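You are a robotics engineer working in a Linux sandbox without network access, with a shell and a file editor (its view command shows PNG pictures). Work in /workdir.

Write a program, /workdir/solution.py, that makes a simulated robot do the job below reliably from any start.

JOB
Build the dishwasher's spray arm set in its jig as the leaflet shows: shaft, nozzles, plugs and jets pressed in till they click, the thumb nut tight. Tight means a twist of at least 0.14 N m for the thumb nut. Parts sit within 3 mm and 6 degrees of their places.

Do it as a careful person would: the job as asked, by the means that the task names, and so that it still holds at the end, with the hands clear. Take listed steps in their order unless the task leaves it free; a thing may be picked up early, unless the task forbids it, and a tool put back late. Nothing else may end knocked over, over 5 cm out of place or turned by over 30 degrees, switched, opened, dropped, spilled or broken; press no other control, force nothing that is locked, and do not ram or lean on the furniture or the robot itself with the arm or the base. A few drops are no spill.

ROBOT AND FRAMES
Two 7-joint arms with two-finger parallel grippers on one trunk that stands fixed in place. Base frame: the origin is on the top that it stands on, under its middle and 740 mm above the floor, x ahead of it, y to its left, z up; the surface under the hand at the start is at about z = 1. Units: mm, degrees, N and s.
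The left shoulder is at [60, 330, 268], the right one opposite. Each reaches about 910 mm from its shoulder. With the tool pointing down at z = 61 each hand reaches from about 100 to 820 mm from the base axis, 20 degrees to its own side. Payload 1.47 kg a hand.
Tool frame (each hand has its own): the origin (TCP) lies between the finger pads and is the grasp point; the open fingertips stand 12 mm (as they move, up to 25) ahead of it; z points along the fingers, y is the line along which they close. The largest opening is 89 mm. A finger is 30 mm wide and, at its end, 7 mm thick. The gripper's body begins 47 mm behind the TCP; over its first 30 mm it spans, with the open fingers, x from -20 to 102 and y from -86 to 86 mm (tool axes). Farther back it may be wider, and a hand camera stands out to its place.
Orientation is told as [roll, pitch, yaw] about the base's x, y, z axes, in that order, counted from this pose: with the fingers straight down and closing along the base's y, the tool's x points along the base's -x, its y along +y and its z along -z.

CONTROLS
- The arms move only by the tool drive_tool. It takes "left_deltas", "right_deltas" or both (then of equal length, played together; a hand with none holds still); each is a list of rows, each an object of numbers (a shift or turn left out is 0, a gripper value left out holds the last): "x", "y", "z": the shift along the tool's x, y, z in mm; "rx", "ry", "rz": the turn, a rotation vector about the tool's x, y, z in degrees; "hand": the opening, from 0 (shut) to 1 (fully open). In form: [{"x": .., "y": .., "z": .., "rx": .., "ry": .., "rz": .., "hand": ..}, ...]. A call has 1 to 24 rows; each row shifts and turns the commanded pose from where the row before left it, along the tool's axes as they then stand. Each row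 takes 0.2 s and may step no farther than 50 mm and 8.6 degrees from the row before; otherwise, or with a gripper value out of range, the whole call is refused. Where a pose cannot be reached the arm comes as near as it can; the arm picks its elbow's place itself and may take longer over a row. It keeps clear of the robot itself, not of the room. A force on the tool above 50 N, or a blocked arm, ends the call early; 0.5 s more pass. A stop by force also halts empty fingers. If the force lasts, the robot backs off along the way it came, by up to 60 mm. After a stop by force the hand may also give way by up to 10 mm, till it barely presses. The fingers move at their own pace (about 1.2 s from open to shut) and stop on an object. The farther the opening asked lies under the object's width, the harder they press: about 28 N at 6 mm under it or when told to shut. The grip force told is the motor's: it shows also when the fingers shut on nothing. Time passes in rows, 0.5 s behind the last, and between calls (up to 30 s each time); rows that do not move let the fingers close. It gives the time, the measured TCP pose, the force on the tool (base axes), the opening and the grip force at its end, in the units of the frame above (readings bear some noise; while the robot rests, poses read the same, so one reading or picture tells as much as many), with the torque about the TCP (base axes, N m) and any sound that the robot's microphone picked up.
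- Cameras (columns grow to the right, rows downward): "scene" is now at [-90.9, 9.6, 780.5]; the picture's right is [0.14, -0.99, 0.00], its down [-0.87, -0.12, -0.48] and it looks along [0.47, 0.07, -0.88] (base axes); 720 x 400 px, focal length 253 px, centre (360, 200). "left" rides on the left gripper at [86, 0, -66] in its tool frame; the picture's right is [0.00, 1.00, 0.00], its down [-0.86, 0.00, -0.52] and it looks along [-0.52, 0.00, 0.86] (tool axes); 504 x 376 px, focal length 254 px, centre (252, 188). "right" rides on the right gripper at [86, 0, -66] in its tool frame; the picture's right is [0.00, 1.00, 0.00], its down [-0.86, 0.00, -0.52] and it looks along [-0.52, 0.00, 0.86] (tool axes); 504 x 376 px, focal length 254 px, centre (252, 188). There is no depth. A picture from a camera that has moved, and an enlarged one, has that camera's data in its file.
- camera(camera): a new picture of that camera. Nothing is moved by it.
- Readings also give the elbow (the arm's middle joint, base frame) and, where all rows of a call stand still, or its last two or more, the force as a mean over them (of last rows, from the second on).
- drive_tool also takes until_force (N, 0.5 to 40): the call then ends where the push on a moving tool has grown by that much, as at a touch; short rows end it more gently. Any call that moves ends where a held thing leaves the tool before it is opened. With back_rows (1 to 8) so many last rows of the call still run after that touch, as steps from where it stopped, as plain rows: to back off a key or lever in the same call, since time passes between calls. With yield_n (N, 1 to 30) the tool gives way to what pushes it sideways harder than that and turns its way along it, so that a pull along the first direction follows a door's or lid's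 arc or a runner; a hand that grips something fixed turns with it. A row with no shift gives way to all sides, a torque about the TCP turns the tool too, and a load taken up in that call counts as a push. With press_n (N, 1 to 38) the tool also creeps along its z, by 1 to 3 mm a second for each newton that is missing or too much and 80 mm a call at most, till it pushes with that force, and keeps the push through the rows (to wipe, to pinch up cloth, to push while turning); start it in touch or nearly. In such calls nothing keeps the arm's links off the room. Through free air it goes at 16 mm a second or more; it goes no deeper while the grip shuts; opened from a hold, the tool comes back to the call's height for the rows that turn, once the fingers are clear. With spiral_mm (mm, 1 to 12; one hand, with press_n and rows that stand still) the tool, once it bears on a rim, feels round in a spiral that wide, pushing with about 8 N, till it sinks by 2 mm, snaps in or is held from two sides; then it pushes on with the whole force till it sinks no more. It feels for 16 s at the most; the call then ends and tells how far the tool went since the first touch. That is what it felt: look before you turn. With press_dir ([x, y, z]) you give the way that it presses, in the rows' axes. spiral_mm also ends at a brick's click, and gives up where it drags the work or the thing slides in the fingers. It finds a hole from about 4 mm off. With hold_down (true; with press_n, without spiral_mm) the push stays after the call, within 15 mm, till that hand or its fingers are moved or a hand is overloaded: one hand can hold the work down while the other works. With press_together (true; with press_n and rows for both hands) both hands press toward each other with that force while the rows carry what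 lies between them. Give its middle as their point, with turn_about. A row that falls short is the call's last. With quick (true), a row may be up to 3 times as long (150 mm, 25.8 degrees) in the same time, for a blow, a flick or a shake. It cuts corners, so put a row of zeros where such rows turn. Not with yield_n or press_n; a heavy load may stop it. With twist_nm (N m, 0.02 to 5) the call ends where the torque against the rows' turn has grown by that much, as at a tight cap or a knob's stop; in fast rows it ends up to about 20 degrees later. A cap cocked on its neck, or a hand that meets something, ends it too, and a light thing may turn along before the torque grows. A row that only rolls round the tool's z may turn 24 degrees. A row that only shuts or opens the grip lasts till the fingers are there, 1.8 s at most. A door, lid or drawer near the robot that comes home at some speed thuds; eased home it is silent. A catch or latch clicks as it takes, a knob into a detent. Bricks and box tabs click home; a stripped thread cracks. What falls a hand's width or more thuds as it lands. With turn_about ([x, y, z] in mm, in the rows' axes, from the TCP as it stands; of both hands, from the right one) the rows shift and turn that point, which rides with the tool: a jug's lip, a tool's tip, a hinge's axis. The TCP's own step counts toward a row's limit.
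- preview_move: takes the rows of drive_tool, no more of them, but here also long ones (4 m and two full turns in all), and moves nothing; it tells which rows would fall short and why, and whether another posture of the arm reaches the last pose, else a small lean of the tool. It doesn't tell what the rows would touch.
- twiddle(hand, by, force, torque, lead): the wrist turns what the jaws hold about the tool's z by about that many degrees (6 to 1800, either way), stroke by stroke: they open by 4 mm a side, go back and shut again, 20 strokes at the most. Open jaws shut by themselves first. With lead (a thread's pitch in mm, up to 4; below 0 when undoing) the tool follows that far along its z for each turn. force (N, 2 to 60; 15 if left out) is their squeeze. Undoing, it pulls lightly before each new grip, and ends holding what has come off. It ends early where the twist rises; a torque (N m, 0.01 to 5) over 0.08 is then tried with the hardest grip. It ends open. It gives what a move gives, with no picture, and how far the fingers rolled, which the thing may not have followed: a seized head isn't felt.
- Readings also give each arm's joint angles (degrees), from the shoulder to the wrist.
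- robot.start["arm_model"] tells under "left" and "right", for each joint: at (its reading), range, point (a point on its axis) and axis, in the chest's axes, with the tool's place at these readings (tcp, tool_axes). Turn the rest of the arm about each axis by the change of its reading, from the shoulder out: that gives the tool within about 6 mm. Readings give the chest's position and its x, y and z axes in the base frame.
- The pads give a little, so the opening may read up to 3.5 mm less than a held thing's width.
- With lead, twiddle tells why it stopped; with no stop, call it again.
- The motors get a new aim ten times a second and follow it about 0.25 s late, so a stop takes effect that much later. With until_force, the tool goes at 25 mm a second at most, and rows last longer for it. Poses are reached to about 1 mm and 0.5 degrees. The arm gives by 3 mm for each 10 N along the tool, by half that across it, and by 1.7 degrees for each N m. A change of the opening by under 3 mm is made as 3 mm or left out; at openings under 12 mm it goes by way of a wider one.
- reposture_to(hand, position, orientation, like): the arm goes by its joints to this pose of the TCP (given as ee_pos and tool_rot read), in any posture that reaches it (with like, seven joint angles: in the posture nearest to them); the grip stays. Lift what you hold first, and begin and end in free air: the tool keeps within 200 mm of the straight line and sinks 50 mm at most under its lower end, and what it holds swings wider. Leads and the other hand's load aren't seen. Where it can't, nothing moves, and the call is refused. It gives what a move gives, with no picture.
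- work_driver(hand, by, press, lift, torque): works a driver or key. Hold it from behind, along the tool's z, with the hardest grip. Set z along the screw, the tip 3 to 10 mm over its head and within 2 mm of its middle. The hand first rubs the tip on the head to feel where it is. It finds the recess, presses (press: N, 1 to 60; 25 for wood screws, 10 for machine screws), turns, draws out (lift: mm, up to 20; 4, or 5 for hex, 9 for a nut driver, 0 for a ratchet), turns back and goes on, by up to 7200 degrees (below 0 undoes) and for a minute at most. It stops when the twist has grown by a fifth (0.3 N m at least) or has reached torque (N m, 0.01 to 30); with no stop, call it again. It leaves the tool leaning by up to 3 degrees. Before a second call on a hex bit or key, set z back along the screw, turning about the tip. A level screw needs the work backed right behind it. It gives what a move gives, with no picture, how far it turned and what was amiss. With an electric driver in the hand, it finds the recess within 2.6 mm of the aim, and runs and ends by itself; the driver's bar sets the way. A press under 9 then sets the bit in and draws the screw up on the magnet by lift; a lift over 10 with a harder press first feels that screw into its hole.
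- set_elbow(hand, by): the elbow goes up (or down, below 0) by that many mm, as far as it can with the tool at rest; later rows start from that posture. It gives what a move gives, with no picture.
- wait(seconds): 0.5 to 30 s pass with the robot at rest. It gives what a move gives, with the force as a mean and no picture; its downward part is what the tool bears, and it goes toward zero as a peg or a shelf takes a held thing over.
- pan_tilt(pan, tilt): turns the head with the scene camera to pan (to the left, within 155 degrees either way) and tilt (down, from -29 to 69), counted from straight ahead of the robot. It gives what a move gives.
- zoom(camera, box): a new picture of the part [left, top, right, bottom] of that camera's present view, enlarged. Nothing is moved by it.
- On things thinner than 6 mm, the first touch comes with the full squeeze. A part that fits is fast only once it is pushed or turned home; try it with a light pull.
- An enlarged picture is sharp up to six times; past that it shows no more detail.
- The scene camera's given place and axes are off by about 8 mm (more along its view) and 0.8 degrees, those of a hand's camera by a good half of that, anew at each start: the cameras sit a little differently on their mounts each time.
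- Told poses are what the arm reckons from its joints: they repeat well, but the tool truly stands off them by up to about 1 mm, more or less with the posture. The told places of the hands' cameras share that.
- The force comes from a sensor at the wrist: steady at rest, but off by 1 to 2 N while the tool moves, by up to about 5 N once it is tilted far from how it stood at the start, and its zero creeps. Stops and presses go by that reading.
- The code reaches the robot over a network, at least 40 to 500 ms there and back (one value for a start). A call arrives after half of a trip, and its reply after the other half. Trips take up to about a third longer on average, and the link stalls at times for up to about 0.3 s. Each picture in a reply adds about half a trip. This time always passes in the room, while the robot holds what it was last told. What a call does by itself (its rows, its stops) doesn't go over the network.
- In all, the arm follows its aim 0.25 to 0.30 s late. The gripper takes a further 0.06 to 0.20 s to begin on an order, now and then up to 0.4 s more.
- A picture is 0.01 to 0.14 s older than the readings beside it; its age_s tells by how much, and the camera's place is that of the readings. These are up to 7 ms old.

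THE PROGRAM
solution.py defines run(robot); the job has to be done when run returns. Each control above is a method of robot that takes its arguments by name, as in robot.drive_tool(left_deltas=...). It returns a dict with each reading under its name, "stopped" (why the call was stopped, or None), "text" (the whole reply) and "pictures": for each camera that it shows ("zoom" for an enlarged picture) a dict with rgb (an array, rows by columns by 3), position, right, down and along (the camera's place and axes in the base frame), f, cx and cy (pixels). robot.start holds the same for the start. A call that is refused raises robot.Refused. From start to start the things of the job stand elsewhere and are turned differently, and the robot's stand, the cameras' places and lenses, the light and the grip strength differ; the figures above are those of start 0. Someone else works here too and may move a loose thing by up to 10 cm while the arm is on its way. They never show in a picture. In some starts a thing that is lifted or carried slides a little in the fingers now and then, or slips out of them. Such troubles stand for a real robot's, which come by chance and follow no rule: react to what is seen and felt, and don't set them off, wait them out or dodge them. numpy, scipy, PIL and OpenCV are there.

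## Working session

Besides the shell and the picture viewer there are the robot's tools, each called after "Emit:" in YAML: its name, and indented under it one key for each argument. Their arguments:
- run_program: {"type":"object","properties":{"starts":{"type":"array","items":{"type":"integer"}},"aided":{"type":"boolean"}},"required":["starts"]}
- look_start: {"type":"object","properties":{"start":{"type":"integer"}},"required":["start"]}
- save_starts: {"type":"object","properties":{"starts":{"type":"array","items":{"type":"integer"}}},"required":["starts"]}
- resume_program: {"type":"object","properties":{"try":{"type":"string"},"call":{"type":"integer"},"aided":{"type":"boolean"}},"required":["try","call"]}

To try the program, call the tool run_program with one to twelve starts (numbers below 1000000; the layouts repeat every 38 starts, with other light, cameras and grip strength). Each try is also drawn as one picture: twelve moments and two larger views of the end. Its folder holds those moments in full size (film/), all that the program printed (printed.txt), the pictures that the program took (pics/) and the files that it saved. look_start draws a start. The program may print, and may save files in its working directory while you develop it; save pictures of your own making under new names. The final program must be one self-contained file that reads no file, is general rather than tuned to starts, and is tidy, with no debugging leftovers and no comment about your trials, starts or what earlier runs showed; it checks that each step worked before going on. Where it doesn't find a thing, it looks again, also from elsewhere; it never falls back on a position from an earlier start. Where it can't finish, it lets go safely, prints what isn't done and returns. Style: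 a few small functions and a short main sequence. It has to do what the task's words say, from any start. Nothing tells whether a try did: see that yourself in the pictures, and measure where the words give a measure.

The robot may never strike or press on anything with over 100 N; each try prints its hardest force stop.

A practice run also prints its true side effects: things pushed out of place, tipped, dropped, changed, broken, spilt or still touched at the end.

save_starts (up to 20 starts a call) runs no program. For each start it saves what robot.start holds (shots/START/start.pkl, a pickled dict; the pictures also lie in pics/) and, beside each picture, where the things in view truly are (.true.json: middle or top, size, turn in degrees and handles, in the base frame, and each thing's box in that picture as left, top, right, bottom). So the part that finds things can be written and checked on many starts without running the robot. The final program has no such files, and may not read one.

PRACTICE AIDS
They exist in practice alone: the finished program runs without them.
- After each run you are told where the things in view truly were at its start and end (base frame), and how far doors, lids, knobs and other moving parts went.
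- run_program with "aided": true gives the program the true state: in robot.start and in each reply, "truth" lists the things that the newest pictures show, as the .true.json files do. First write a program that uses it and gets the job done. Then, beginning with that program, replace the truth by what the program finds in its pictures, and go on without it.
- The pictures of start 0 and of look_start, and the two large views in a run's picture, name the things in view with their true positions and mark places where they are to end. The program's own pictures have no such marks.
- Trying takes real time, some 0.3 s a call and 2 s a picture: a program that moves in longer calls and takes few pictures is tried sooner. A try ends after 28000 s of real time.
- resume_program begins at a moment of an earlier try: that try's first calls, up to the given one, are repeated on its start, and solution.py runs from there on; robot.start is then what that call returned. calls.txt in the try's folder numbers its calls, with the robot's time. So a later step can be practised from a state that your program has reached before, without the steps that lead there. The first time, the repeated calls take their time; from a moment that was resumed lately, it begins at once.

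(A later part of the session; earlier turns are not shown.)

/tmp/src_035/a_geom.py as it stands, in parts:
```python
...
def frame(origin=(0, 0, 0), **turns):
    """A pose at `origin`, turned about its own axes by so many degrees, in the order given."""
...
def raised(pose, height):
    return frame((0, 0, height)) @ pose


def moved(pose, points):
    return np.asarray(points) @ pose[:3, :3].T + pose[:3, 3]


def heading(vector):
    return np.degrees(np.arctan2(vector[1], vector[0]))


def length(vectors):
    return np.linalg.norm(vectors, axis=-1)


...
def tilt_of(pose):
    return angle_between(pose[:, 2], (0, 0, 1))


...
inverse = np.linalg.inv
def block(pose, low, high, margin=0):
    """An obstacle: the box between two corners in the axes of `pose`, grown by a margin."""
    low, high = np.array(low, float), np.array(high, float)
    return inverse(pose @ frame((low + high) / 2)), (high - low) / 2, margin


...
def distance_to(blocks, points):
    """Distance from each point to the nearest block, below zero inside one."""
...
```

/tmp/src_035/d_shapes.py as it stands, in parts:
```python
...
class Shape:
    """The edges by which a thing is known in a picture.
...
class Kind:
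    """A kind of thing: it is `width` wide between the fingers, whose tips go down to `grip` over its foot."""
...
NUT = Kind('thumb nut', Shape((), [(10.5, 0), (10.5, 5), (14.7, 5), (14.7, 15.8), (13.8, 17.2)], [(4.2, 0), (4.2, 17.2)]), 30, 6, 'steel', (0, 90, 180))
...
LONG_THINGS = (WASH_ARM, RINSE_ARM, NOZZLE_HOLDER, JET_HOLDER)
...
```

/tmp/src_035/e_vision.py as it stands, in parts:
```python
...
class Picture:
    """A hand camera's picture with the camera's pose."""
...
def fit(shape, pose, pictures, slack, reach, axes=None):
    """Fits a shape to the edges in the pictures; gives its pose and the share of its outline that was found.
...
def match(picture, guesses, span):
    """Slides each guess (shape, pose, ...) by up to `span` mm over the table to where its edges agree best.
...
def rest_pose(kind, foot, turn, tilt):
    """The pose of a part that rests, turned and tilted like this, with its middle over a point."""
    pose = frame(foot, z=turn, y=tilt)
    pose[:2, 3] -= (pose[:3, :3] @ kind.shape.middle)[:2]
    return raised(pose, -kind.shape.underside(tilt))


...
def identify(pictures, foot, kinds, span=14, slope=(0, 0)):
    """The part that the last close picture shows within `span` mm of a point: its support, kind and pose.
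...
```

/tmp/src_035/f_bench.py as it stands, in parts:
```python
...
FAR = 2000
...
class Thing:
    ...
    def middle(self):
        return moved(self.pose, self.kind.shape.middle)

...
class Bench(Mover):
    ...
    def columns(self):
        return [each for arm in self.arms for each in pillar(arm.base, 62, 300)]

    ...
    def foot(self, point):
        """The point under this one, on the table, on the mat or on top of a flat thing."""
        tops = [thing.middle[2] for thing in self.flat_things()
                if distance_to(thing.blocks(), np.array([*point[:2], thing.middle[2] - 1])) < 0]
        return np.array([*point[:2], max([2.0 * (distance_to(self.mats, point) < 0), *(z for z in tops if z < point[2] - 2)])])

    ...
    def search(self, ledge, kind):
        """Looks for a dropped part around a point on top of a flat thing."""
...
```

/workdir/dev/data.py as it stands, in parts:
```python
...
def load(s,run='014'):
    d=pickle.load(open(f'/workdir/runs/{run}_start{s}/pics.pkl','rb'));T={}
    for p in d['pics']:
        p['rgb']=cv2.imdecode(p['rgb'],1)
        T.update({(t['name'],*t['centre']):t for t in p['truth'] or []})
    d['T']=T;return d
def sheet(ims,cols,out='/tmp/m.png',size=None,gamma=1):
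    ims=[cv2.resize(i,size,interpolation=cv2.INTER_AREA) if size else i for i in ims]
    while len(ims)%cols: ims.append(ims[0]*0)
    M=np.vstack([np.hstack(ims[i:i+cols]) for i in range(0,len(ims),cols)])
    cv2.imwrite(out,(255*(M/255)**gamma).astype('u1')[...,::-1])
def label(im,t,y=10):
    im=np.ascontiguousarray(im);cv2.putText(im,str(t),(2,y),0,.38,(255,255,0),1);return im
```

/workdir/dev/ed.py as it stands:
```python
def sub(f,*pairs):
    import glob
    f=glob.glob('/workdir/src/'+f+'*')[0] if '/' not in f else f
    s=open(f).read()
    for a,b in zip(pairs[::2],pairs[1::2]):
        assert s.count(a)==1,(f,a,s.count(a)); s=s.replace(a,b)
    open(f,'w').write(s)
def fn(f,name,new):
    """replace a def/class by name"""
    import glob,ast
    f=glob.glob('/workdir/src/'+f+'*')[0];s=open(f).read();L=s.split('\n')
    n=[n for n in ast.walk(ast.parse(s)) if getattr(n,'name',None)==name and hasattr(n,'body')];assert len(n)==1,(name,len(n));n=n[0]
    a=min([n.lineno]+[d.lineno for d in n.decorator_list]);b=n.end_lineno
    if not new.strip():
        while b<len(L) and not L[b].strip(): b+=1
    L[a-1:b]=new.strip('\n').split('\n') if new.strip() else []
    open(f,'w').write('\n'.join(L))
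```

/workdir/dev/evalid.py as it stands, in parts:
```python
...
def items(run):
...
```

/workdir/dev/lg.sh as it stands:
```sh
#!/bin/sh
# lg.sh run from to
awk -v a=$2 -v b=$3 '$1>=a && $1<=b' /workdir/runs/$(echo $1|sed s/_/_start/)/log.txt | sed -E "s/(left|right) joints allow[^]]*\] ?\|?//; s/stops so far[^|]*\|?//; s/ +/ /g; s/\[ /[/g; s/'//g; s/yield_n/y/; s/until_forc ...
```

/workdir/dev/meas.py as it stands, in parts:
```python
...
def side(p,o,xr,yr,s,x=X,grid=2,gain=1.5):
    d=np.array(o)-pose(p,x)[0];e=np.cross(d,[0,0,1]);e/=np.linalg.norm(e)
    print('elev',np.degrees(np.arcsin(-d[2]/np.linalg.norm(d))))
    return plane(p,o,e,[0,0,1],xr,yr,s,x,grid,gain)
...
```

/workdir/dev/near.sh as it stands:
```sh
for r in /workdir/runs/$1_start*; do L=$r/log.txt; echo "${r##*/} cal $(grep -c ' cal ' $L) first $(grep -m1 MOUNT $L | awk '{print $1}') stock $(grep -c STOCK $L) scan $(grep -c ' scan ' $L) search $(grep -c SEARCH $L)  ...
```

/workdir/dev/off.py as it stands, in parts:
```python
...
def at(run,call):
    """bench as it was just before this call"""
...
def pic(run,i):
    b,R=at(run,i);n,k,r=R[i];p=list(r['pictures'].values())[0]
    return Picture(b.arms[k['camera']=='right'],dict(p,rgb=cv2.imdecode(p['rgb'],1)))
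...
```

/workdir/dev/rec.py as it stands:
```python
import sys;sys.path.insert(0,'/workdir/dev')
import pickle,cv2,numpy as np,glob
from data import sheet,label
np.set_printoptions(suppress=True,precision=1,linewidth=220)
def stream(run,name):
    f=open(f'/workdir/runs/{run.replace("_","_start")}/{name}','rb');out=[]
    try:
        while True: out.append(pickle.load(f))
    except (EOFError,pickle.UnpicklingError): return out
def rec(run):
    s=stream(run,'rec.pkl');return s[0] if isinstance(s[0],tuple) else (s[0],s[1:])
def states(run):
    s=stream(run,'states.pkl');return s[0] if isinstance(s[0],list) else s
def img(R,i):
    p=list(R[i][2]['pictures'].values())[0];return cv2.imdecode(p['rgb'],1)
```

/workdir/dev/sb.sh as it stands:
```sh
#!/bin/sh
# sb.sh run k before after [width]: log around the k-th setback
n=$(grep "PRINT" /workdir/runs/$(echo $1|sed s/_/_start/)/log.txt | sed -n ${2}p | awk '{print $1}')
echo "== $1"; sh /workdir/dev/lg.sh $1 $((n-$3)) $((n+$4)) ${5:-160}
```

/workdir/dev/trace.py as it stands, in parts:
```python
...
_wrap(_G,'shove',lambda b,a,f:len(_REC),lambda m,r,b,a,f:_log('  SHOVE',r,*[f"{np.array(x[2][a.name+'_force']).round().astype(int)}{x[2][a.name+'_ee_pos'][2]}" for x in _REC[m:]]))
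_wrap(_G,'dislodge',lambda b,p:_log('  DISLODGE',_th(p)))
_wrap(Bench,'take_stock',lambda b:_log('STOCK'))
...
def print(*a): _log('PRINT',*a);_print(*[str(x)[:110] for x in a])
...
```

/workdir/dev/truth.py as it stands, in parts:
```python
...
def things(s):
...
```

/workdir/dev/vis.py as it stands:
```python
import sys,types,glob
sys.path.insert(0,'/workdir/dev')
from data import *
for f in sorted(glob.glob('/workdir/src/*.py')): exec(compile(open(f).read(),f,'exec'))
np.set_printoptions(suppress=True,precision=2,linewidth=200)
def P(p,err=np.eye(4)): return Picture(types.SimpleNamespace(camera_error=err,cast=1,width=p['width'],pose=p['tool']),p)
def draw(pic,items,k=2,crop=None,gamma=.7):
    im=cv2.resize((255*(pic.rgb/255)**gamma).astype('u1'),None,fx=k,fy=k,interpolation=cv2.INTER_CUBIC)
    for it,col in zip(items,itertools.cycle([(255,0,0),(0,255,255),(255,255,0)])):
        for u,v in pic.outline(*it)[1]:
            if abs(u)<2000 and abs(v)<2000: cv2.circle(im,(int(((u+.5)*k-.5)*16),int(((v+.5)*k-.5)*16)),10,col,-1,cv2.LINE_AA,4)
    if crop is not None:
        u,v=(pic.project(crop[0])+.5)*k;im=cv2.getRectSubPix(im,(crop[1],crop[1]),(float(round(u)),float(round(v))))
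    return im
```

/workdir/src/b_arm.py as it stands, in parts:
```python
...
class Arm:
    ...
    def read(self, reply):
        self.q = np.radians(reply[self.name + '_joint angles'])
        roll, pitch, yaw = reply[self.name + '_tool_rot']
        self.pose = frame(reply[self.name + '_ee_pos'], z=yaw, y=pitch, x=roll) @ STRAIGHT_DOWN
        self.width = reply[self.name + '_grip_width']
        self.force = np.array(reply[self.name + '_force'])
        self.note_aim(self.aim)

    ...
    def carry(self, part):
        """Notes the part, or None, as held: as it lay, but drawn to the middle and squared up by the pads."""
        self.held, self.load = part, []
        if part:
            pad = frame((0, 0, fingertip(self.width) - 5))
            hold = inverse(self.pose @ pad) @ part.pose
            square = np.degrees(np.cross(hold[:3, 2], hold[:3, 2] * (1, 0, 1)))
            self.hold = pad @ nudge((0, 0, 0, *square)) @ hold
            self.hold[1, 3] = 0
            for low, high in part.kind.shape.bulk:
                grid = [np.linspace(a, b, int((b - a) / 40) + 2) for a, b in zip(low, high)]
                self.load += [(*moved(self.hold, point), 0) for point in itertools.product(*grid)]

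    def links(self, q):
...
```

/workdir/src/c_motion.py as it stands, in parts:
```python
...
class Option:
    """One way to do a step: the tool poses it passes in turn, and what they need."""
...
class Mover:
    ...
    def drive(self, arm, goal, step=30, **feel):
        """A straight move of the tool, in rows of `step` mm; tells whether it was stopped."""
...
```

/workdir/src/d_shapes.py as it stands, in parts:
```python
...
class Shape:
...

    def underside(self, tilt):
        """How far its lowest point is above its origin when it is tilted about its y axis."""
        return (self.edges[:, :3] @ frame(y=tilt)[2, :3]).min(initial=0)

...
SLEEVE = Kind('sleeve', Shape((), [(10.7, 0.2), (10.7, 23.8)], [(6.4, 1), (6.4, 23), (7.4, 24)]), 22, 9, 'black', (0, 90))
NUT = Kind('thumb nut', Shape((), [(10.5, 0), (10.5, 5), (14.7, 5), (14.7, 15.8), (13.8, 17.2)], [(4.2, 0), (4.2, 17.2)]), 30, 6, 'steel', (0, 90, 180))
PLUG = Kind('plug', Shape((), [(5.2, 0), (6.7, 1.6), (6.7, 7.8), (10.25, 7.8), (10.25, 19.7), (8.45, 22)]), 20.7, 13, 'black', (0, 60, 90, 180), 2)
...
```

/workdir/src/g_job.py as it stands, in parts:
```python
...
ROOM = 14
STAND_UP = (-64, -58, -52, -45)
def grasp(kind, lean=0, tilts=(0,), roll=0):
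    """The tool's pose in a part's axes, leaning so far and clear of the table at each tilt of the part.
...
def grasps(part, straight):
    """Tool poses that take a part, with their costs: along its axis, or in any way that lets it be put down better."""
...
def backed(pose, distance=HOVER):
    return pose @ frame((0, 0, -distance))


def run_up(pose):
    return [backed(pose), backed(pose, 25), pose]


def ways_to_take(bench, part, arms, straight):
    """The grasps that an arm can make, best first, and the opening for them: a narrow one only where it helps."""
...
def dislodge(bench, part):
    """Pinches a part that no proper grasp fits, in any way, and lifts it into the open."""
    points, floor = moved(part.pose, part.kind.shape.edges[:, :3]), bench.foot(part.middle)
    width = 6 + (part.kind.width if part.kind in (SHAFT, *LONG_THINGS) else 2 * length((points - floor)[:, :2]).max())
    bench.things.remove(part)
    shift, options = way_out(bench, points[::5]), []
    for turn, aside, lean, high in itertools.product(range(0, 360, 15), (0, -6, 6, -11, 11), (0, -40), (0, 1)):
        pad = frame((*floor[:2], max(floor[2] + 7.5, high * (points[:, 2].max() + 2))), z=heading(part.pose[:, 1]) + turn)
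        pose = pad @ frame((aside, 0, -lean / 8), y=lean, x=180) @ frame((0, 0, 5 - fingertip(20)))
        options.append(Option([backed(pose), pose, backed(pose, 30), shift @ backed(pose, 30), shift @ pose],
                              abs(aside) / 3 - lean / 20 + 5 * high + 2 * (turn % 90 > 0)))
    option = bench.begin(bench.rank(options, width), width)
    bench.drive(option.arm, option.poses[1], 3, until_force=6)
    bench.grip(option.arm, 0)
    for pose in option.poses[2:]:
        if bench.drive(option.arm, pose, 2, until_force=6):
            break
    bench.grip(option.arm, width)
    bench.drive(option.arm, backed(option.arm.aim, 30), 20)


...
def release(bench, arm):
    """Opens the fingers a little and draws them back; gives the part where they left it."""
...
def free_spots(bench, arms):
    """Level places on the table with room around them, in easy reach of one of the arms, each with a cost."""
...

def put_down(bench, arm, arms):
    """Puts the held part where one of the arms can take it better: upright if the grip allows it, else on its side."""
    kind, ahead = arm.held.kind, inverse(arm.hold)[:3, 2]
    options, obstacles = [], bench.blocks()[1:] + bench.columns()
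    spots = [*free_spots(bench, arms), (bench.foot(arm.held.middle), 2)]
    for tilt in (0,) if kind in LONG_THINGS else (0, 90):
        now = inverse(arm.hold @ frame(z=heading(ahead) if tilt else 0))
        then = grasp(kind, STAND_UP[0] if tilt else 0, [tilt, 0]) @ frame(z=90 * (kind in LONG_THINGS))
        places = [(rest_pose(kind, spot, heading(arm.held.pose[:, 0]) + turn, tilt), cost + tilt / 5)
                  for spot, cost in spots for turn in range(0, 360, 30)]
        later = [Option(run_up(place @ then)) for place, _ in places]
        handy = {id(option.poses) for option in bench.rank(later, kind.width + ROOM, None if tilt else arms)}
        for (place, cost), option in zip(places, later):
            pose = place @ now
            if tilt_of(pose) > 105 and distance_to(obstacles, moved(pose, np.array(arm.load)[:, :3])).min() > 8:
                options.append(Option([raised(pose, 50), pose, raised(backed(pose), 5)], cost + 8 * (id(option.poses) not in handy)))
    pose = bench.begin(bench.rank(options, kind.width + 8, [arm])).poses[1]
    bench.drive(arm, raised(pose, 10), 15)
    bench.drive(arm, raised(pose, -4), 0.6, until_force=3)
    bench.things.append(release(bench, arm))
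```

```bash
cd /workdir && cat > /tmp/a.py <<'E'
exec(open('/workdir/dev/off.py').read())
np.set_printoptions(precision=1,suppress=True,linewidth=160)
run='035_149';st,R=rec(run)
ims=[]
for i in (725,726,727,732,736,826,830,834,896,901,904,1003):
    if R[i][0]!='zoom': print(i,R[i][0]);continue
    p=pic(run,i)
    tr=[t for t in R[i][2].get('truth',[]) if 'nut' in t['name']]
    s,k,pose=identify([p],np.array([517,95,2.]),[NUT],14)
    print(i,round(s,2),None if pose is None else (moved(pose,NUT.shape.middle),round(tilt_of(pose))),tr[:1])
    ims.append(label(draw(p,[(NUT.shape,pose)] if pose is not None else [],1,(np.array([517,95,10.]),300)),f'{i} {s:.2f}'))
sheet(ims,4)
E
python3 /tmp/a.py; grep -n "def sheet" -A8 dev/*.py | head -20
```

```text
725 camera
726 0.44 (array([517.3,  94. ,  10.6]), 179) [{'name': 'thumb nut', 'centre': [518.0, 96.0, 11.0], 'size': [30.0, 30.0, 17.0], 'yaw': -81.0, 'tilt': 180, 'foot_top_z': [2.0, 19.0]}]
727 0 None [{'name': 'thumb nut', 'centre': [518.0, 96.0, 11.0], 'size': [30.0, 30.0, 17.0], 'yaw': -81.0, 'tilt': 180, 'foot_top_z': [2.0, 19.0]}]
732 0.43 (array([517.6,  94.7,  10.6]), 1) [{'name': 'thumb nut', 'centre': [518.0, 96.0, 11.0], 'size': [30.0, 30.0, 17.0], 'yaw': -81.0, 'tilt': 180, 'foot_top_z': [2.0, 19.0]}]
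736 0.38 (array([514.7,  94.2,  10.6]), 180) [{'name': 'thumb nut', 'centre': [518.0, 96.0, 11.0], 'size': [30.0, 30.0, 17.0], 'yaw': -81.0, 'tilt': 180, 'foot_top_z': [2.0, 19.0]}]
826 0.48 (array([515.1,  95.1,  10.6]), 179) [{'name': 'thumb nut', 'centre': [518.0, 96.0, 11.0], 'size': [30.0, 30.0, 17.0], 'yaw': -81.0, 'tilt': 180, 'foot_top_z': [2.0, 19.0]}]
830 0.42 (array([517.6,  94.7,  10.6]), 1) [{'name': 'thumb nut', 'centre': [518.0, 96.0, 11.0], 'size': [30.0, 30.0, 17.0], 'yaw': -81.0, 'tilt': 180, 'foot_top_z': [2.0, 19.0]}]
834 0.38 (array([515.8,  97.4,  10.6]), 180) [{'name': 'thumb nut', 'centre': [518.0, 96.0, 11.0], 'size': [30.0, 30.0, 17.0], 'yaw': -81.0, 'tilt': 180, 'foot_top_z': [2.0, 19.0]}]
896 0.41 (array([516.6,  96.4,  10.6]), 179) [{'name': 'thumb nut', 'centre': [518.0, 96.0, 11.0], 'size': [30.0, 30.0, 17.0], 'yaw': -81.0, 'tilt': 180, 'foot_top_z': [2.0, 19.0]}]
901 0.4 (array([518.1,  92.7,  10.6]), 1) [{'name': 'thumb nut', 'centre': [518.0, 96.0, 11.0], 'size': [30.0, 30.0, 17.0], 'yaw': -81.0, 'tilt': 180, 'foot_top_z': [2.0, 19.0]}]
904 0.35 (array([517.4,  94.5,  10.6]), 180) [{'name': 'thumb nut', 'centre': [518.0, 96.0, 11.0], 'size': [30.0, 30.0, 17.0], 'yaw': -81.0, 'tilt': 180, 'foot_top_z': [2.0, 19.0]}]
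1003 0.41 (array([517.1,  95.2,  10.6]), 0) [{'name': 'thumb nut', 'centre': [518.0, 96.0, 11.0], 'size': [30.0, 30.0, 17.0], 'yaw': -81.0, 'tilt': 180, 'foot_top_z': [2.0, 19.0]}]
dev/data.py:10:def sheet(ims,cols,out='/tmp/m.png',size=None,gamma=1):
dev/data.py-11-    ims=[cv2.resize(i,size,interpolation=cv2.INTER_AREA) if size else i for i in ims]
dev/data.py-12-    while len(ims)%cols: ims.append(ims[0]*0)
dev/data.py-13-    M=np.vstack([np.hstack(ims[i:i+cols]) for i in range(0,len(ims),cols)])
dev/data.py-14-    cv2.imwrite(out,(255*(M/255)**gamma).astype('u1')[...,::-1])
dev/data.py-15-def label(im,t,y=10):
dev/data.py-16-    im=np.ascontiguousarray(im);cv2.putText(im,str(t),(2,y),0,.38,(255,255,0),1);return im
```

View /tmp/m.png

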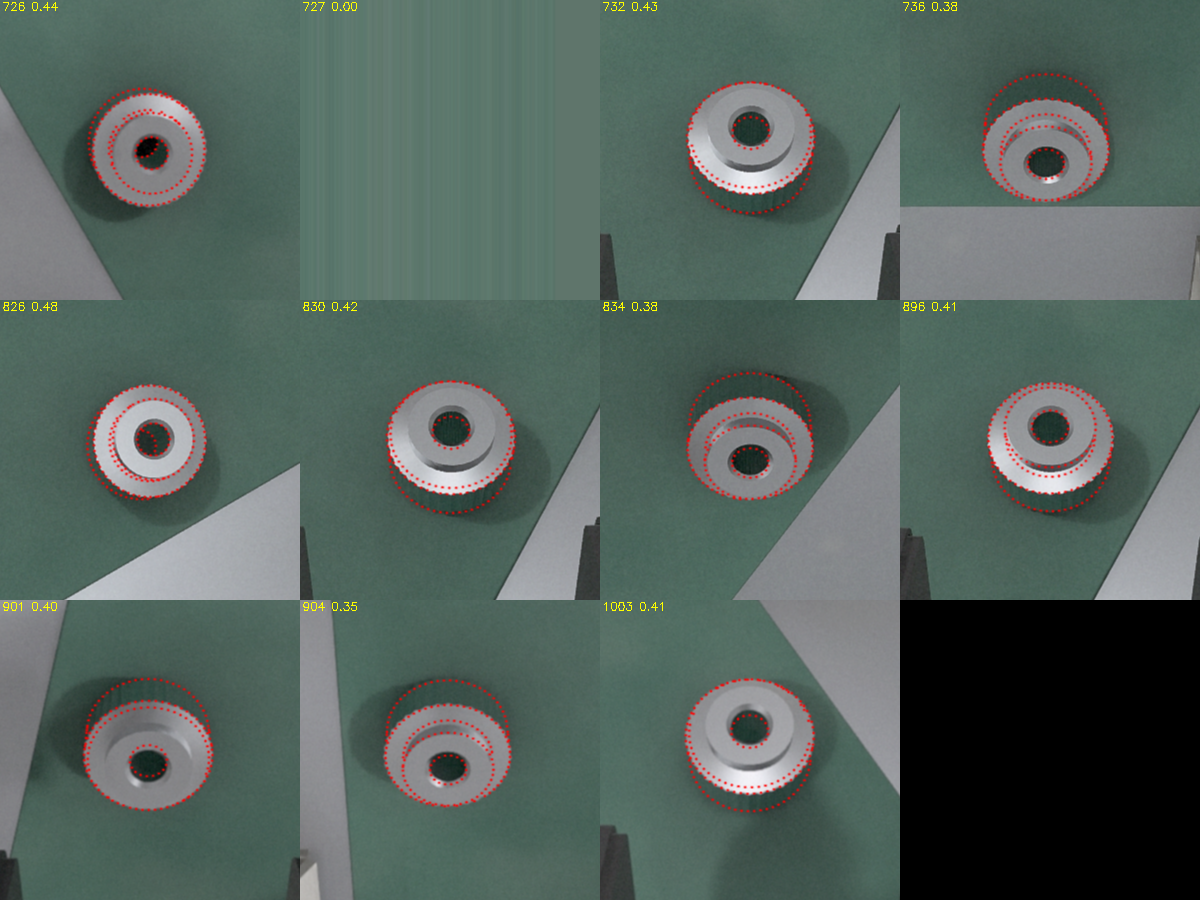

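```bash
cd /workdir && cat > /tmp/a.py <<'E'
exec(open('/workdir/dev/off.py').read())
np.set_printoptions(precision=2,suppress=True,linewidth=160)
import glob,re
run='035_149';st,R=rec(run)
D=[(pic(run,i),np.array([517.5,95.5,2.]),180) for i in (726,732,736,826,830,834,896,901,904,1003)]
for d in sorted(glob.glob('runs/03[235]_start*')):
    L=[l for l in open(d+'/log.txt') if 'refresh' in l and 'thumb nut' in l]
    run=d[5:].replace('_start','_')
    for l in L[:1]:
        i=int(l.split()[0])-1
        st,R=rec(run);tr=[t for t in R[i][2].get('truth',[]) if 'nut' in t['name']]
        if tr: D.append((pic(run,i),np.array([*tr[0]['centre'][:2],tr[0].get('foot_top_z',[tr[0]['centre'][2]-8.6])[0]]),tr[0].get('tilt',0)))
for p,_,_ in D: p.rgb=p.rgb.astype(np.float32)
pickle.dump([(vars(p),f,t) for p,f,t in D],open('/tmp/nuts.pkl','wb'))
print([(f[2].round(1),t) for _,f,t in D])
E
python3 /tmp/a.py; cat > /tmp/b.py <<'E'
exec(open('/workdir/dev/off.py').read())
np.set_printoptions(precision=2,suppress=True,linewidth=160)
D=[]
for v,f,t in pickle.load(open('/tmp/nuts.pkl','rb')):
    p=Picture.__new__(Picture);p.__dict__.update(v);f[2]=2*(f[2]>1.2);D.append([p,f,t])
def shape(x): return Shape((),[(x[0],0),(x[0],x[1]),(x[5],x[2]),(x[5],x[6]),(x[7],17.2)],[(x[3],0),(x[4],1),(x[4],16.2),(x[8],17.2)])
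x=np.array([10.3,3,6.5,5,4,14.7,15.8,13.8,5])
S=shape(x)
for d in D: d.append(match(d[0],[(S,rest_pose(NUT,d[1],0,180*(d[2]>90)))],14)[0][2])
def score(x):
    S=shape(x);s=np.array([fit(S,g,[p],(3,3,0,1,1,8),1.5)[1] for p,f,t,g in D[:24]]);return s[:10].mean(),s[10:].mean()
best=score(x);print(best)
for step in (.6,.3,.3,.15):
    for i in range(len(x)):
        for s in(step,-step):
            y=x.copy();y[i]+=s;sc=score(y)
            if sum(sc)>sum(best): x,best=y,sc;break
    print(x,np.array(best))
E
time python3 /tmp/b.py
```

```text
[(np.float64(2.0), 180), (np.float64(2.0), 180), (np.float64(2.0), 180), (np.float64(2.0), 180), (np.float64(2.0), 180), (np.float64(2.0), 180), (np.float64(2.0), 180), (np.float64(2.0), 180), (np.float64(2.0), 180), (np.float64(2.0), 180), (np.float64(2.0), 0), (np.float64(0.0), 0), (np.float64(0.0), 0), (np.float64(0.0), 0), (np.float64(0.0), 0), (np.float64(-1.0), 11), (np.float64(2.0), 0), (np.float64(-1.0), 11), (np.float64(0.0), 0), (np.float64(0.0), 0), (np.float64(2.0), 0), (np.float64(0.0), 0), (np.float64(0.0), 0), (np.float64(2.0), 0), (np.float64(2.0), 0)]
(np.float64(0.545351198721337), np.float64(0.5279068313267551))
[10.3  3.6  5.9  5.   4.  14.7 16.4 13.8  4.4] [0.6  0.63]
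[10.   3.9  5.6  5.3  4.3 14.7 16.1 13.8  4.1] [0.67 0.66]
[10.   4.2  5.3  5.3  4.3 14.7 16.1 13.8  4.1] [0.68 0.67]
[10.    4.05  5.15  5.3   4.3  14.85 15.95 13.8   4.25] [0.71 0.67]
real	0m14.823s
user	0m14.751s
sys	0m0.129s
```

```bash
cd /workdir && cat > /tmp/b.py <<'E'
exec(open('/workdir/dev/off.py').read())
np.set_printoptions(precision=2,suppress=True,linewidth=200)
D=[]
for v,f,t in pickle.load(open('/tmp/nuts.pkl','rb')):
    p=Picture.__new__(Picture);p.__dict__.update(v);f[2]=2*(f[2]>1.2);D.append([p,f,t])
C={'old':NUT.shape,
 'a':Shape((),[(10,0),(10,4),(14.8,5.3),(14.8,16),(13.8,17.2)],[(5.3,0),(4.2,1),(4.2,17.2)]),
 'b':Shape((),[(10,0),(10,4),(14.8,5.3),(14.8,16),(13.8,17.2)],[(5.3,0),(4.2,1),(4.2,16.2),(5.2,17.2)]),
 'c':Shape((),[(10,0),(10,4),(14.8,5.6),(14.8,16),(13.8,17)],[(5.2,0),(4.2,1),(4.2,17)]),
 }
for name,S in C.items():
    out=[];ims=[]
    for p,f,t in D:
        r=[identify([p],f,[Kind('n',S,30,6,'steel',(tt,))],14,(1,0) if t==11 else (0,0)) for tt in(0,180)]
        out.append([x[0] for x in r]);pose=max(r,key=lambda x:x[0])[2]
        ims.append(draw(p,[(S,pose)],1,(f+(0,0,8),200)))
    o=np.array(out).T;print(name);print(' head',o[1,:10],(o[1]-o[0])[:10]);print(' up  ',o[0,10:],(o[0]-o[1])[10:])
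    if name=='a': sheet(ims[:18],6)
E
time python3 /tmp/b.py
```

```text
old
 head [0.44 0.41 0.39 0.48 0.4  0.38 0.42 0.34 0.35 0.37] [ 0.05 -0.    0.04  0.08 -0.02  0.02  0.   -0.05  0.07 -0.04]
 up   [0.64 0.56 0.54 0.59 0.62 0.38 0.59 0.38 0.56 0.55 0.63 0.56 0.6  0.63 0.53] [0.35 0.31 0.27 0.34 0.37 0.12 0.37 0.19 0.26 0.29 0.39 0.24 0.26 0.37 0.34]
a
 head [0.53 0.62 0.58 0.64 0.61 0.59 0.62 0.49 0.52 0.57] [0.14 0.23 0.22 0.25 0.22 0.26 0.22 0.1  0.25 0.18]
 up   [0.63 0.59 0.56 0.6  0.63 0.38 0.59 0.38 0.57 0.56 0.63 0.59 0.64 0.62 0.54] [0.39 0.33 0.32 0.35 0.38 0.18 0.34 0.2  0.29 0.28 0.39 0.35 0.4  0.35 0.32]
b
 head [0.53 0.62 0.58 0.64 0.6  0.59 0.62 0.49 0.52 0.57] [0.16 0.25 0.25 0.26 0.23 0.3  0.25 0.13 0.26 0.19]
 up   [0.54 0.51 0.48 0.51 0.53 0.33 0.5  0.36 0.46 0.47 0.54 0.51 0.54 0.53 0.43] [0.29 0.25 0.25 0.26 0.28 0.13 0.24 0.18 0.19 0.19 0.29 0.27 0.31 0.26 0.21]
c
 head [0.53 0.61 0.57 0.63 0.58 0.58 0.61 0.48 0.51 0.55] [0.14 0.22 0.27 0.26 0.2  0.27 0.23 0.11 0.21 0.17]
 up   [0.62 0.58 0.55 0.59 0.62 0.36 0.58 0.37 0.55 0.56 0.62 0.6  0.63 0.62 0.53] [0.4  0.34 0.32 0.36 0.38 0.16 0.35 0.2  0.37 0.31 0.4  0.37 0.39 0.37 0.33]
real	0m5.318s
user	0m5.121s
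sys	0m0.293s
```

View /tmp/m.png

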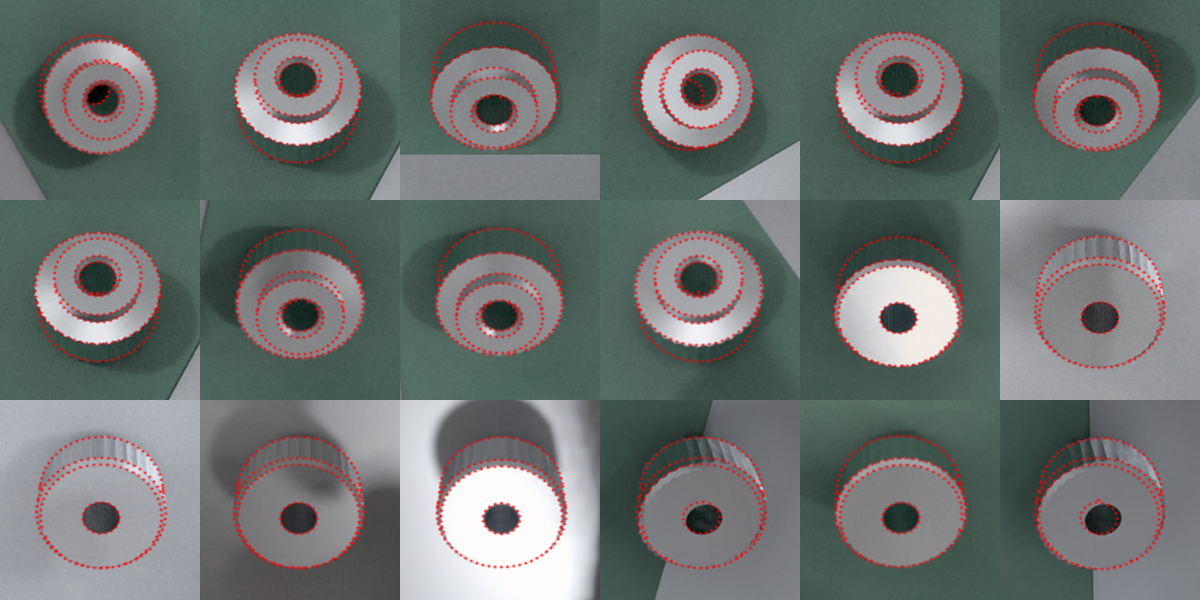

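```bash
cd /workdir && cat > /tmp/e.py <<'E'
import sys;sys.path.insert(0,'/workdir/dev')
from ed import *
sub('d_',"[(10.5, 0), (10.5, 5), (14.7, 5), (14.7, 15.8), (13.8, 17.2)], [(4.2, 0), (4.2, 17.2)]","[(10, 0), (10, 4), (14.8, 5.3), (14.8, 16), (13.8, 17.2)], [(5.3, 0), (4.2, 1), (4.2, 17.2)]")
E
python3 /tmp/e.py; cat > /tmp/b.py <<'E'
exec(open('/workdir/dev/off.py').read())
np.set_printoptions(precision=1,suppress=True,linewidth=200)
for v,f,t in pickle.load(open('/tmp/nuts.pkl','rb')):
    if t==11:
        p=Picture.__new__(Picture);p.__dict__.update(v);f[2]=0
        print(f,[(s,round(identify([p],f,[NUT],14,s)[0],2)) for s in((1,0),(-1,0),(0,1),(0,-1))])
b,R=at('035_149',196)
for t in b.things: print(t.kind.name,t.middle,end='; ')
arm=b.arms[1];arms=b.arms[:1]
print([(s,round(c,1)) for s,c in free_spots(b,arms)])
orig=b.rank
def rank(o,*a,**k):
    r=orig(o,*a,**k);print('rank',len(o),len(r));seen=set()
    for x in r:
        if id(x.poses) not in seen and len(seen)<14: seen.add(id(x.poses));print('  ',x.arm.name,x.poses[1][:3,3],round(heading(x.poses[1][:,0])),round(x.cost,1))
    return r
b.rank=rank
b.begin=lambda r:1/0
try: put_down(b,arm,arms)
except ZeroDivisionError: pass
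E
python3 /tmp/b.py
```

```text
[ 209. -198.    0.] [((1, 0), np.float64(0.38)), ((-1, 0), np.float64(0.38)), ((0, 1), np.float64(0.54)), ((0, -1), np.float64(0.56))]
[ 209. -198.    0.] [((1, 0), np.float64(0.38)), ((-1, 0), np.float64(0.38)), ((0, 1), np.float64(0.56)), ((0, -1), np.float64(0.56))]
jig [370.2 328.5  14. ]; leaflet [547.1 352.    0. ]; nozzle holder [381.  650.6  18. ]; plug [139.4 726.9  11. ]; nozzle [179.7 753.2  11. ]; nozzle [346.2 783.   11. ]; nozzle [271.1 565.9  13. ]; nozzle [414.  723.5  13. ]; nozzle [ 86.9 609.4  11. ]; plug [221.  557.1  13. ]; jet holder [376.3 -65.4  18. ]; bush [147.5   8.9   5.2]; sleeve [225.7 100.6  14.1]; thumb nut [525.5  47.9  10.6]; jet [449.    3.7  12.5]; jet [567.   90.8  10.5]; jet [640.5  57.8  10.5]; nozzle [141.9 422.8  11. ]; jet [442.8 161.1  12.5]; rinse arm [506.4 385.8  18. ]; shaft [370.2 328.5  29. ]; seal ring [370.2 328.5  38.2]; bush [370.2 328.5  47.2]; [(array([370. ,  17.3,   2. ]), np.float64(-2.5)), (array([290. ,  37.3,   2. ]), np.float64(-2.4)), (array([ 10. , 777.3,   0. ]), np.float64(-2.3)), (array([ 110. , -122.7,    0. ]), np.float64(-2.3)), (array([470. ,  97.3,   2. ]), np.float64(-2.3)), (array([170. , -82.7,   0. ]), np.float64(-2.1)), (array([250. , 717.3,   2. ]), np.float64(-2.1)), (array([450. , 557.3,   2. ]), np.float64(-1.9)), (array([ 50. , 717.3,   0. ]), np.float64(-1.9)), (array([ 90. , 777.3,   0. ]), np.float64(-1.8))]
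rank 132 800
   left [470.   97.3  61.6] -30 0.7
   left [ 90.  777.3  59.6] 90 0.7
   left [470.   97.3  61.6] 0 0.7
   left [470.   97.3  61.6] -60 0.7
   left [ 10.  777.3  59.6] 90 0.7
   left [370.   17.3  61.6] -60 0.7
   left [370.   17.3  61.6] -30 0.7
   left [ 90.  777.3  59.6] 60 0.7
   left [170.  -82.7  59.6] -90 0.7
   left [170.  -82.7  59.6] -60 0.7
   left [ 50.  717.3  59.6] 90 0.7
   left [290.   37.3  61.6] -30 0.7
   left [ 90.  777.3  59.6] 120 0.7
   left [ 10.  777.3  59.6] 60 0.7
rank 16 7
   right [253.5 330.5  37.2] 90 10.0
   right [253.5 330.4  37.2] -90 11.8
```

```bash
cd /workdir && cat > /tmp/e.py <<'E'
import sys;sys.path.insert(0,'/workdir/dev')
from ed import *
fn('g_','free_spots','''
def free_spots(bench, giver, takers):
    """Level places on the table with room around them, in reach of the giver and of one of the takers, each with a cost."""
    spots, blocks = bench.spots, bench.blocks()[1:] + bench.columns()
    room = np.minimum(distance_to(blocks, spots), distance_to(blocks, spots + (0, 0, 180)) - 60)
    own, *others = [np.abs(length(spots - arm.base) - 450) for arm in (giver, *takers)]
    reach = np.min(others, 0)
    merit = np.minimum(room, 70) - 0.2 * reach + 20 * (distance_to(bench.mats, spots) < 0) - 30 * np.minimum(bench.doubt, 1)
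    merit[(np.abs(distance_to(bench.mats, spots)) < 25) | (room < 35) | (reach > 260) | (own > 320)] = -np.inf
    count, apart = (60, 35) if giver.held.kind in LONG_THINGS else (10, 70)
    for _ in range(count):
        if merit.max() > -np.inf:
            best = spots[merit.argmax()]
            yield bench.foot(best), -merit.max() / 30
            merit[length(spots - best) < apart] = -np.inf
''')
fn('g_','put_down','''
def put_down(bench, arm, arms):
    """Puts the held part where one of the arms can take it better: upright if the grip allows it, else on its side."""
    kind, ahead, load = arm.held.kind, inverse(arm.hold)[:3, 2], np.array(arm.load)[:, :3]
    options, obstacles = [], bench.blocks()[1:] + bench.columns()
    spots = [*free_spots(bench, arm, arms), (bench.foot(arm.held.middle), 2)]
    for tilt in (0,) if kind in LONG_THINGS else (0, 90):
        now = inverse(arm.hold @ frame(z=heading(ahead) if tilt else 0))
        then = grasp(kind, STAND_UP[0] if tilt else 0, [tilt, 0]) @ frame(z=90 * (kind in LONG_THINGS))
        places = [(rest_pose(kind, spot, heading(arm.held.pose[:, 0]) + turn, tilt), cost + tilt / 5)
                  for spot, cost in spots for turn in range(0, 360, 30)]
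        places = [(place, cost) for place, cost in places
                  if tilt_of(place @ now) > 105 and distance_to(obstacles, moved(place @ now, load)).min() > 8]
        later = [Option(run_up(place @ then)) for place, _ in places]
        handy = {id(option.poses) for option in bench.rank(later, kind.width + ROOM, None if tilt else arms)}
        for (place, cost), option in zip(places, later):
            pose = place @ now
            options.append(Option([raised(pose, 50), pose, raised(backed(pose), 5)], cost + 8 * (id(option.poses) not in handy)))
    pose = bench.begin(bench.rank(options, kind.width + 8, [arm])).poses[1]
    bench.drive(arm, raised(pose, 10), 15)
    bench.drive(arm, raised(pose, -4), 0.6, until_force=3)
    bench.things.append(release(bench, arm))
''')
E
python3 /tmp/e.py; sed -i 's/free_spots(b,arms)/free_spots(b,arm,arms)/; /^for t in b.things/d; s/^print(\[(s,round(c,1).*//' /tmp/b.py; time python3 /tmp/b.py | tail -n +3
cat > /tmp/a.py <<'E'
exec(open('/workdir/dev/off.py').read())
np.set_printoptions(precision=1,suppress=True,linewidth=200)
import re
for run,c in (('035_131',420),('035_131',437),('035_144',242),('031_3',392),('029_13',718),('029_15',644),('029_15',687),('029_24',581),('029_24',798),('029_32',427)):
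    try: b,R=at(run,c)
    except Exception as e: print(run,e);continue
    l=[l for l in open('runs/'+run.replace('_','_start')+'/log.txt') if 'DISLODGE' in l and int(l.split()[0])==c][0]
    p=np.array(re.search(r'\[(.*)\]',l)[1].split(),float);part=min(b.things,key=lambda t:length(t.middle-p))
    def begin(r,w):
        if not r: print(run,c,l[14:].strip(),'NO OPTION');1/0
        sh=r[0].poses[-1][:3,3]-r[0].poses[1][:3,3]
        part.pose=frame(sh)@part.pose;b.things.append(part)
        print(run,c,l[14:].strip(),'jig',b.jig.middle[:2],'shift',sh,'opts',len(r),'then grasps',len(ways_to_take(b,part,b.arms,False)[0]));1/0
    b.begin=begin;t=time.time()
    try: dislodge(b,part)
    except ZeroDivisionError: pass
E
time python3 /tmp/a.py
```

```text
rank 54 235
   left [ 610.  -102.7   59.6] -60 0.6
   left [170.  -62.7  59.6] -120 0.7
   left [330.   17.3  61.6] 30 0.7
   left [170.  -62.7  59.6] -150 0.7
   left [330.   17.3  61.6] -150 0.8
   left [ 190.  -102.7   59.6] -120 0.8
   left [170.  -62.7  59.6] 30 0.8
   left [170.  -62.7  59.6] 60 1.0
   left [ 190.  -102.7   59.6] 60 1.1
   left [ 610.  -102.7   59.6] 120 1.2
   left [ 570.  -122.7   59.6] -60 1.3
   left [150.   97.3  59.6] 60 1.9
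   left [250.  -22.7  61.6] -150 2.0
   left [250.  -22.7  61.6] 30 2.0
rank 54 186
   right [330.1  17.3  37.2] 30 -1.9
   right [329.9  17.2  37.2] -150 -1.2
   right [170.  -62.7  35.2] 60 -0.6
   right [170.1 -62.7  35.2] 30 -0.6
   right [169.9 -62.8  35.2] -150 -0.3
   right [150.   97.3  35.2] 60 -0.3
   right [270.  157.4  37.2] 90 -0.3
   right [250.1 -22.7  37.2] 30 -0.2
   right [ 610.  -102.7   35.2] 120 0.0
   right [ 610.  -102.8   35.2] -60 0.1
   right [170.  -62.8  35.2] -120 0.2
   right [249.9 -22.8  37.2] -150 0.2
   right [290.1  -2.7  37.2] 30 0.3
   right [289.9  -2.8  37.2] -150 0.7
035_131 420 DISLODGE nozzle[387 247  10]t90 jig [318.3 179.5] shift [  6.5 -24.1   0. ] opts 1391 then grasps 0
035_131 437 DISLODGE nozzle[391 225  10]t90 jig [318.3 179.5] shift [  0. -25.   0.] opts 1541 then grasps 0
035_144 242 DISLODGE plug[486  92  12]t90 jig [319.3 -20.7] shift [-84.9  84.9   0. ] opts 45 then grasps 146
031_3 392 DISLODGE nozzle[292 242  10]t90 jig [369.3 -70.4] shift [-56.6  56.6   0. ] opts 36 then grasps 96
029_13 718 DISLODGE bush[377 -20   7]t0 jig [320.7  30.5] shift [50.  0.  0.] opts 29 then grasps 1405
029_15 644 DISLODGE bush[ 106 -261    5]t1 jig [367.4  80.3] shift [  0. -25.   0.] opts 1662 then grasps 1297
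029_15 687 DISLODGE bush[ 106 -261    5]t0 jig [367.4  80.3] shift [  0. -25.   0.] opts 1641 then grasps 1290
029_24 581 DISLODGE jet[ 427 -400    7]t65 jig [369.7  31.8] shift [115.9  31.1   0. ] opts 718 then grasps 102
029_24 798 DISLODGE jet[ 428 -400    7]t65 jig [369.7  31.8] shift [115.9  31.1   0. ] opts 632 then grasps 99
029_32 427 DISLODGE nozzle[ 235 -434   10]t90 jig [369.1 227.2] shift [-103.9   60.     0. ] opts 301 then grasps 84
real	0m5.150s
user	0m4.792s
sys	0m0.493s

real	2m4.181s
user	2m0.650s
sys	0m1.376s
```

```bash
cd /workdir && cat > /tmp/e.py <<'E'
import sys;sys.path.insert(0,'/workdir/dev')
from ed import *
fn('g_','way_out','''
def handy(bench, poses, kind, arms=None):
    """For each of these grasps of a kind of part, whether one of the arms could make it."""
    options = [Option(run_up(pose)) for pose in poses]
    possible = {id(option.poses) for option in bench.rank(options, kind.width + ROOM, arms)}
    return np.array([id(option.poses) in possible for option in options])


def way_out(bench, part):
    """The shift that takes a part to where it can be grasped: into the open, not far and over nothing tall."""
    obstacles = [*bench.blocks()[1:], *bench.columns(), block(np.eye(4), (-FAR, -FAR, 0), (30, FAR, 100))]
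    shifts = np.array([way * frame(z=turn)[:3, 0] for way in (25, 50, 80, 120, 170) for turn in range(0, 360, 15)])
    paths = moved(part.pose, part.kind.shape.filling(20)) + np.linspace(0.2 * shifts, shifts, 8)[:, :, None]
    room, headroom = distance_to(obstacles, paths[-1]).min(1), distance_to(obstacles, paths + (0, 0, 30)).min((0, 2))
    merit = np.minimum(room, 50) + 5 * np.minimum(headroom, 12) - 0.12 * length(shifts) + 2 * bench.whim * bench.random.random(len(shifts))
    for pose, _ in sorted(grasps(part, False), key=lambda way: way[1])[:2]:
        merit += 15 * handy(bench, [frame(shift) @ pose for shift in shifts], part.kind)
    return frame(shifts[merit.argmax()])
''')
sub('g_',"way_out(bench, points[::5])","way_out(bench, part)",
'''    kind, ahead, load = arm.held.kind, inverse(arm.hold)[:3, 2], np.array(arm.load)[:, :3]
    options, obstacles = [], bench.blocks()[1:] + bench.columns()
''','''    kind, ahead = arm.held.kind, inverse(arm.hold)[:3, 2]
    options, obstacles, points = [], bench.blocks()[1:] + bench.columns(), kind.shape.filling(20)
''',"moved(place @ now, load)","moved(place, points)",
'''        later = [Option(run_up(place @ then)) for place, _ in places]
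        handy = {id(option.poses) for option in bench.rank(later, kind.width + ROOM, None if tilt else arms)}
        for (place, cost), option in zip(places, later):
            pose = place @ now
            options.append(Option([raised(pose, 50), pose, raised(backed(pose), 5)], cost + 8 * (id(option.poses) not in handy)))
''','''        good = handy(bench, [place @ then for place, _ in places], kind, None if tilt else arms)
        options += [Option([raised(place @ now, 50), place @ now, raised(backed(place @ now), 5)], cost + 8 * (not is_good))
                    for (place, cost), is_good in zip(places, good)]
''')
sub('b_','''            for low, high in part.kind.shape.bulk:
                grid = [np.linspace(a, b, int((b - a) / 40) + 2) for a, b in zip(low, high)]
                self.load += [(*moved(self.hold, point), 0) for point in itertools.product(*grid)]
''','''            self.load = [(*point, 0) for point in moved(self.hold, part.kind.shape.filling(40))]
''')
sub('d_','''    def underside(self, tilt):''','''    def filling(self, spacing):
        """Points all through its bulk."""
        grids = [[np.linspace(a, b, int((b - a) / spacing) + 2) for a, b in zip(*corners)] for corners in self.bulk]
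        return np.array([point for grid in grids for point in itertools.product(*grid)])

    def underside(self, tilt):''')
E
python3 /tmp/e.py; time python3 /tmp/b.py | tail -n 15 | head -6;  time python3 /tmp/a.py
```

```text
rank 40 130
   right [330.1  17.3  37.2] 30 -1.9
   right [329.9  17.2  37.2] -150 -1.2
   right [170.1 -62.7  35.2] 30 -0.6
   right [169.9 -62.8  35.2] -150 -0.3
   right [270.  157.4  37.2] 90 -0.3
035_131 420 DISLODGE nozzle[387 247  10]t90 jig [318.3 179.5] shift [12.5 21.7  0. ] opts 1206 then grasps 167
035_131 437 DISLODGE nozzle[391 225  10]t90 jig [318.3 179.5] shift [ 44.  164.2   0. ] opts 572 then grasps 187
035_144 242 DISLODGE plug[486  92  12]t90 jig [319.3 -20.7] shift [-84.9  84.9   0. ] opts 45 then grasps 146
031_3 392 DISLODGE nozzle[292 242  10]t90 jig [369.3 -70.4] shift [-56.6 -56.6   0. ] opts 55 then grasps 151
029_13 718 DISLODGE bush[377 -20   7]t0 jig [320.7  30.5] shift [43.3 25.   0. ] opts 93 then grasps 1321
029_15 644 DISLODGE bush[ 106 -261    5]t1 jig [367.4  80.3] shift [-43.3 -25.    0. ] opts 1459 then grasps 1577
029_15 687 DISLODGE bush[ 106 -261    5]t0 jig [367.4  80.3] shift [-43.3 -25.    0. ] opts 1427 then grasps 1564
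029_24 581 DISLODGE jet[ 427 -400    7]t65 jig [369.7  31.8] shift [120.   0.   0.] opts 648 then grasps 100
029_24 798 DISLODGE jet[ 428 -400    7]t65 jig [369.7  31.8] shift [120.   0.   0.] opts 581 then grasps 98
029_32 427 DISLODGE nozzle[ 235 -434   10]t90 jig [369.1 227.2] shift [-77.3  20.7   0. ] opts 370 then grasps 69
real	0m6.720s
user	0m5.828s
sys	0m0.531s

real	2m41.563s
user	2m37.980s
sys	0m1.498s
```

```bash
cd /workdir && sh dev/sb.sh 035_123 1 6 3 330; sh dev/sb.sh 035_144 1 10 8 200; grep -E "PRINT|DISLODGE|PUTDOWN|STOCK" runs/035_start144/log.txt | cut -c1-150
```

```text
== 035_123
 212 432.9 refresh right True plug[324 284 13]t0 [-0.3 3.3 0. ]
 214 437.7 drive r {uf: 8} [324.2 285.5 46.8] [-0.3 -0.1 -89.8] F [-0.7 0.4 1.1] w 34.9 0 st 10: FORCE
 215 438.9 drive r [324. 284.3 46.9] [-0.3 0. -89.8] F [0. 0.2 0.1] w 27.7 0 
 216 440.1 PRINT Setback: the fingers missed the plug
 219 446.9 drive l [212. 330. 460.1] [-0.1 -29.9 -179.9] F [-0.9 -0.2 0.3] w 35.3 0 
== 035_144
 61 143.0 refresh right True shaft[335 -305 17]t0 [-0.2 1.9 0. ]
 63 147.6 drive r {uf: 8} [334.8 -304.7 106.6] [0.4 -0.2 155.2] F [-0.3 0.5 0.3] w 25.8 0 
 64 149.1 drive r [335. -304.5 106.7] [0.3 -0.2 155.2] F [-0.2 1. 0.4] w 12.2 28 
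 69 154.9 hold 0.25 [33.8 -0.4 -6.9] r[0.2 23.4 -1.2] at [33.9 -0.4 97.8]
 69 154.9 PRINT Setback: the shaft sits askew in the fingers
 69 154.9 PUTDOWN right shaft 23
 74 170.6 drive r {uf: 3} [541.3 -341.9 132.6] [0.4 -23.2 123.8] F [-1.3 -0.3 1.5] w 7.6 27 st 3: FORCE
 75 171.9 drive r [541.7 -341.9 131.9] [0.4 -23.2 123.8] F [-0.1 0.4 0.2] w 20.1 0 
 77 175.0 drive r [553.6 -359.8 187.4] [0.4 -23.2 123.8] F [0. 0.2 0. ] w 25.8 0 
   6   10.9 STOCK
  69  154.9 PRINT Setback: the shaft sits askew in the fingers
  69  154.9   PUTDOWN right shaft 23
 185  364.8 PRINT Setback: the plug slipped out of the fingers
 192  375.8 PRINT Setback: the plug is not in its seat
 242  458.3   DISLODGE plug[486  92  12]t90
 251  492.2 PRINT Setback: no grasp fits the plug as it lay
 265  516.0   PUTDOWN left plug 64
 582 1033.5   PUTDOWN right jet 24
 678 1193.0 PRINT Setback: the thumb nut slipped out of the fingers
 733 1287.0 STOCK
 771 1372.2   PUTDOWN left thumb nut 90
 787 1407.9   PUTDOWN right thumb nut 64
```

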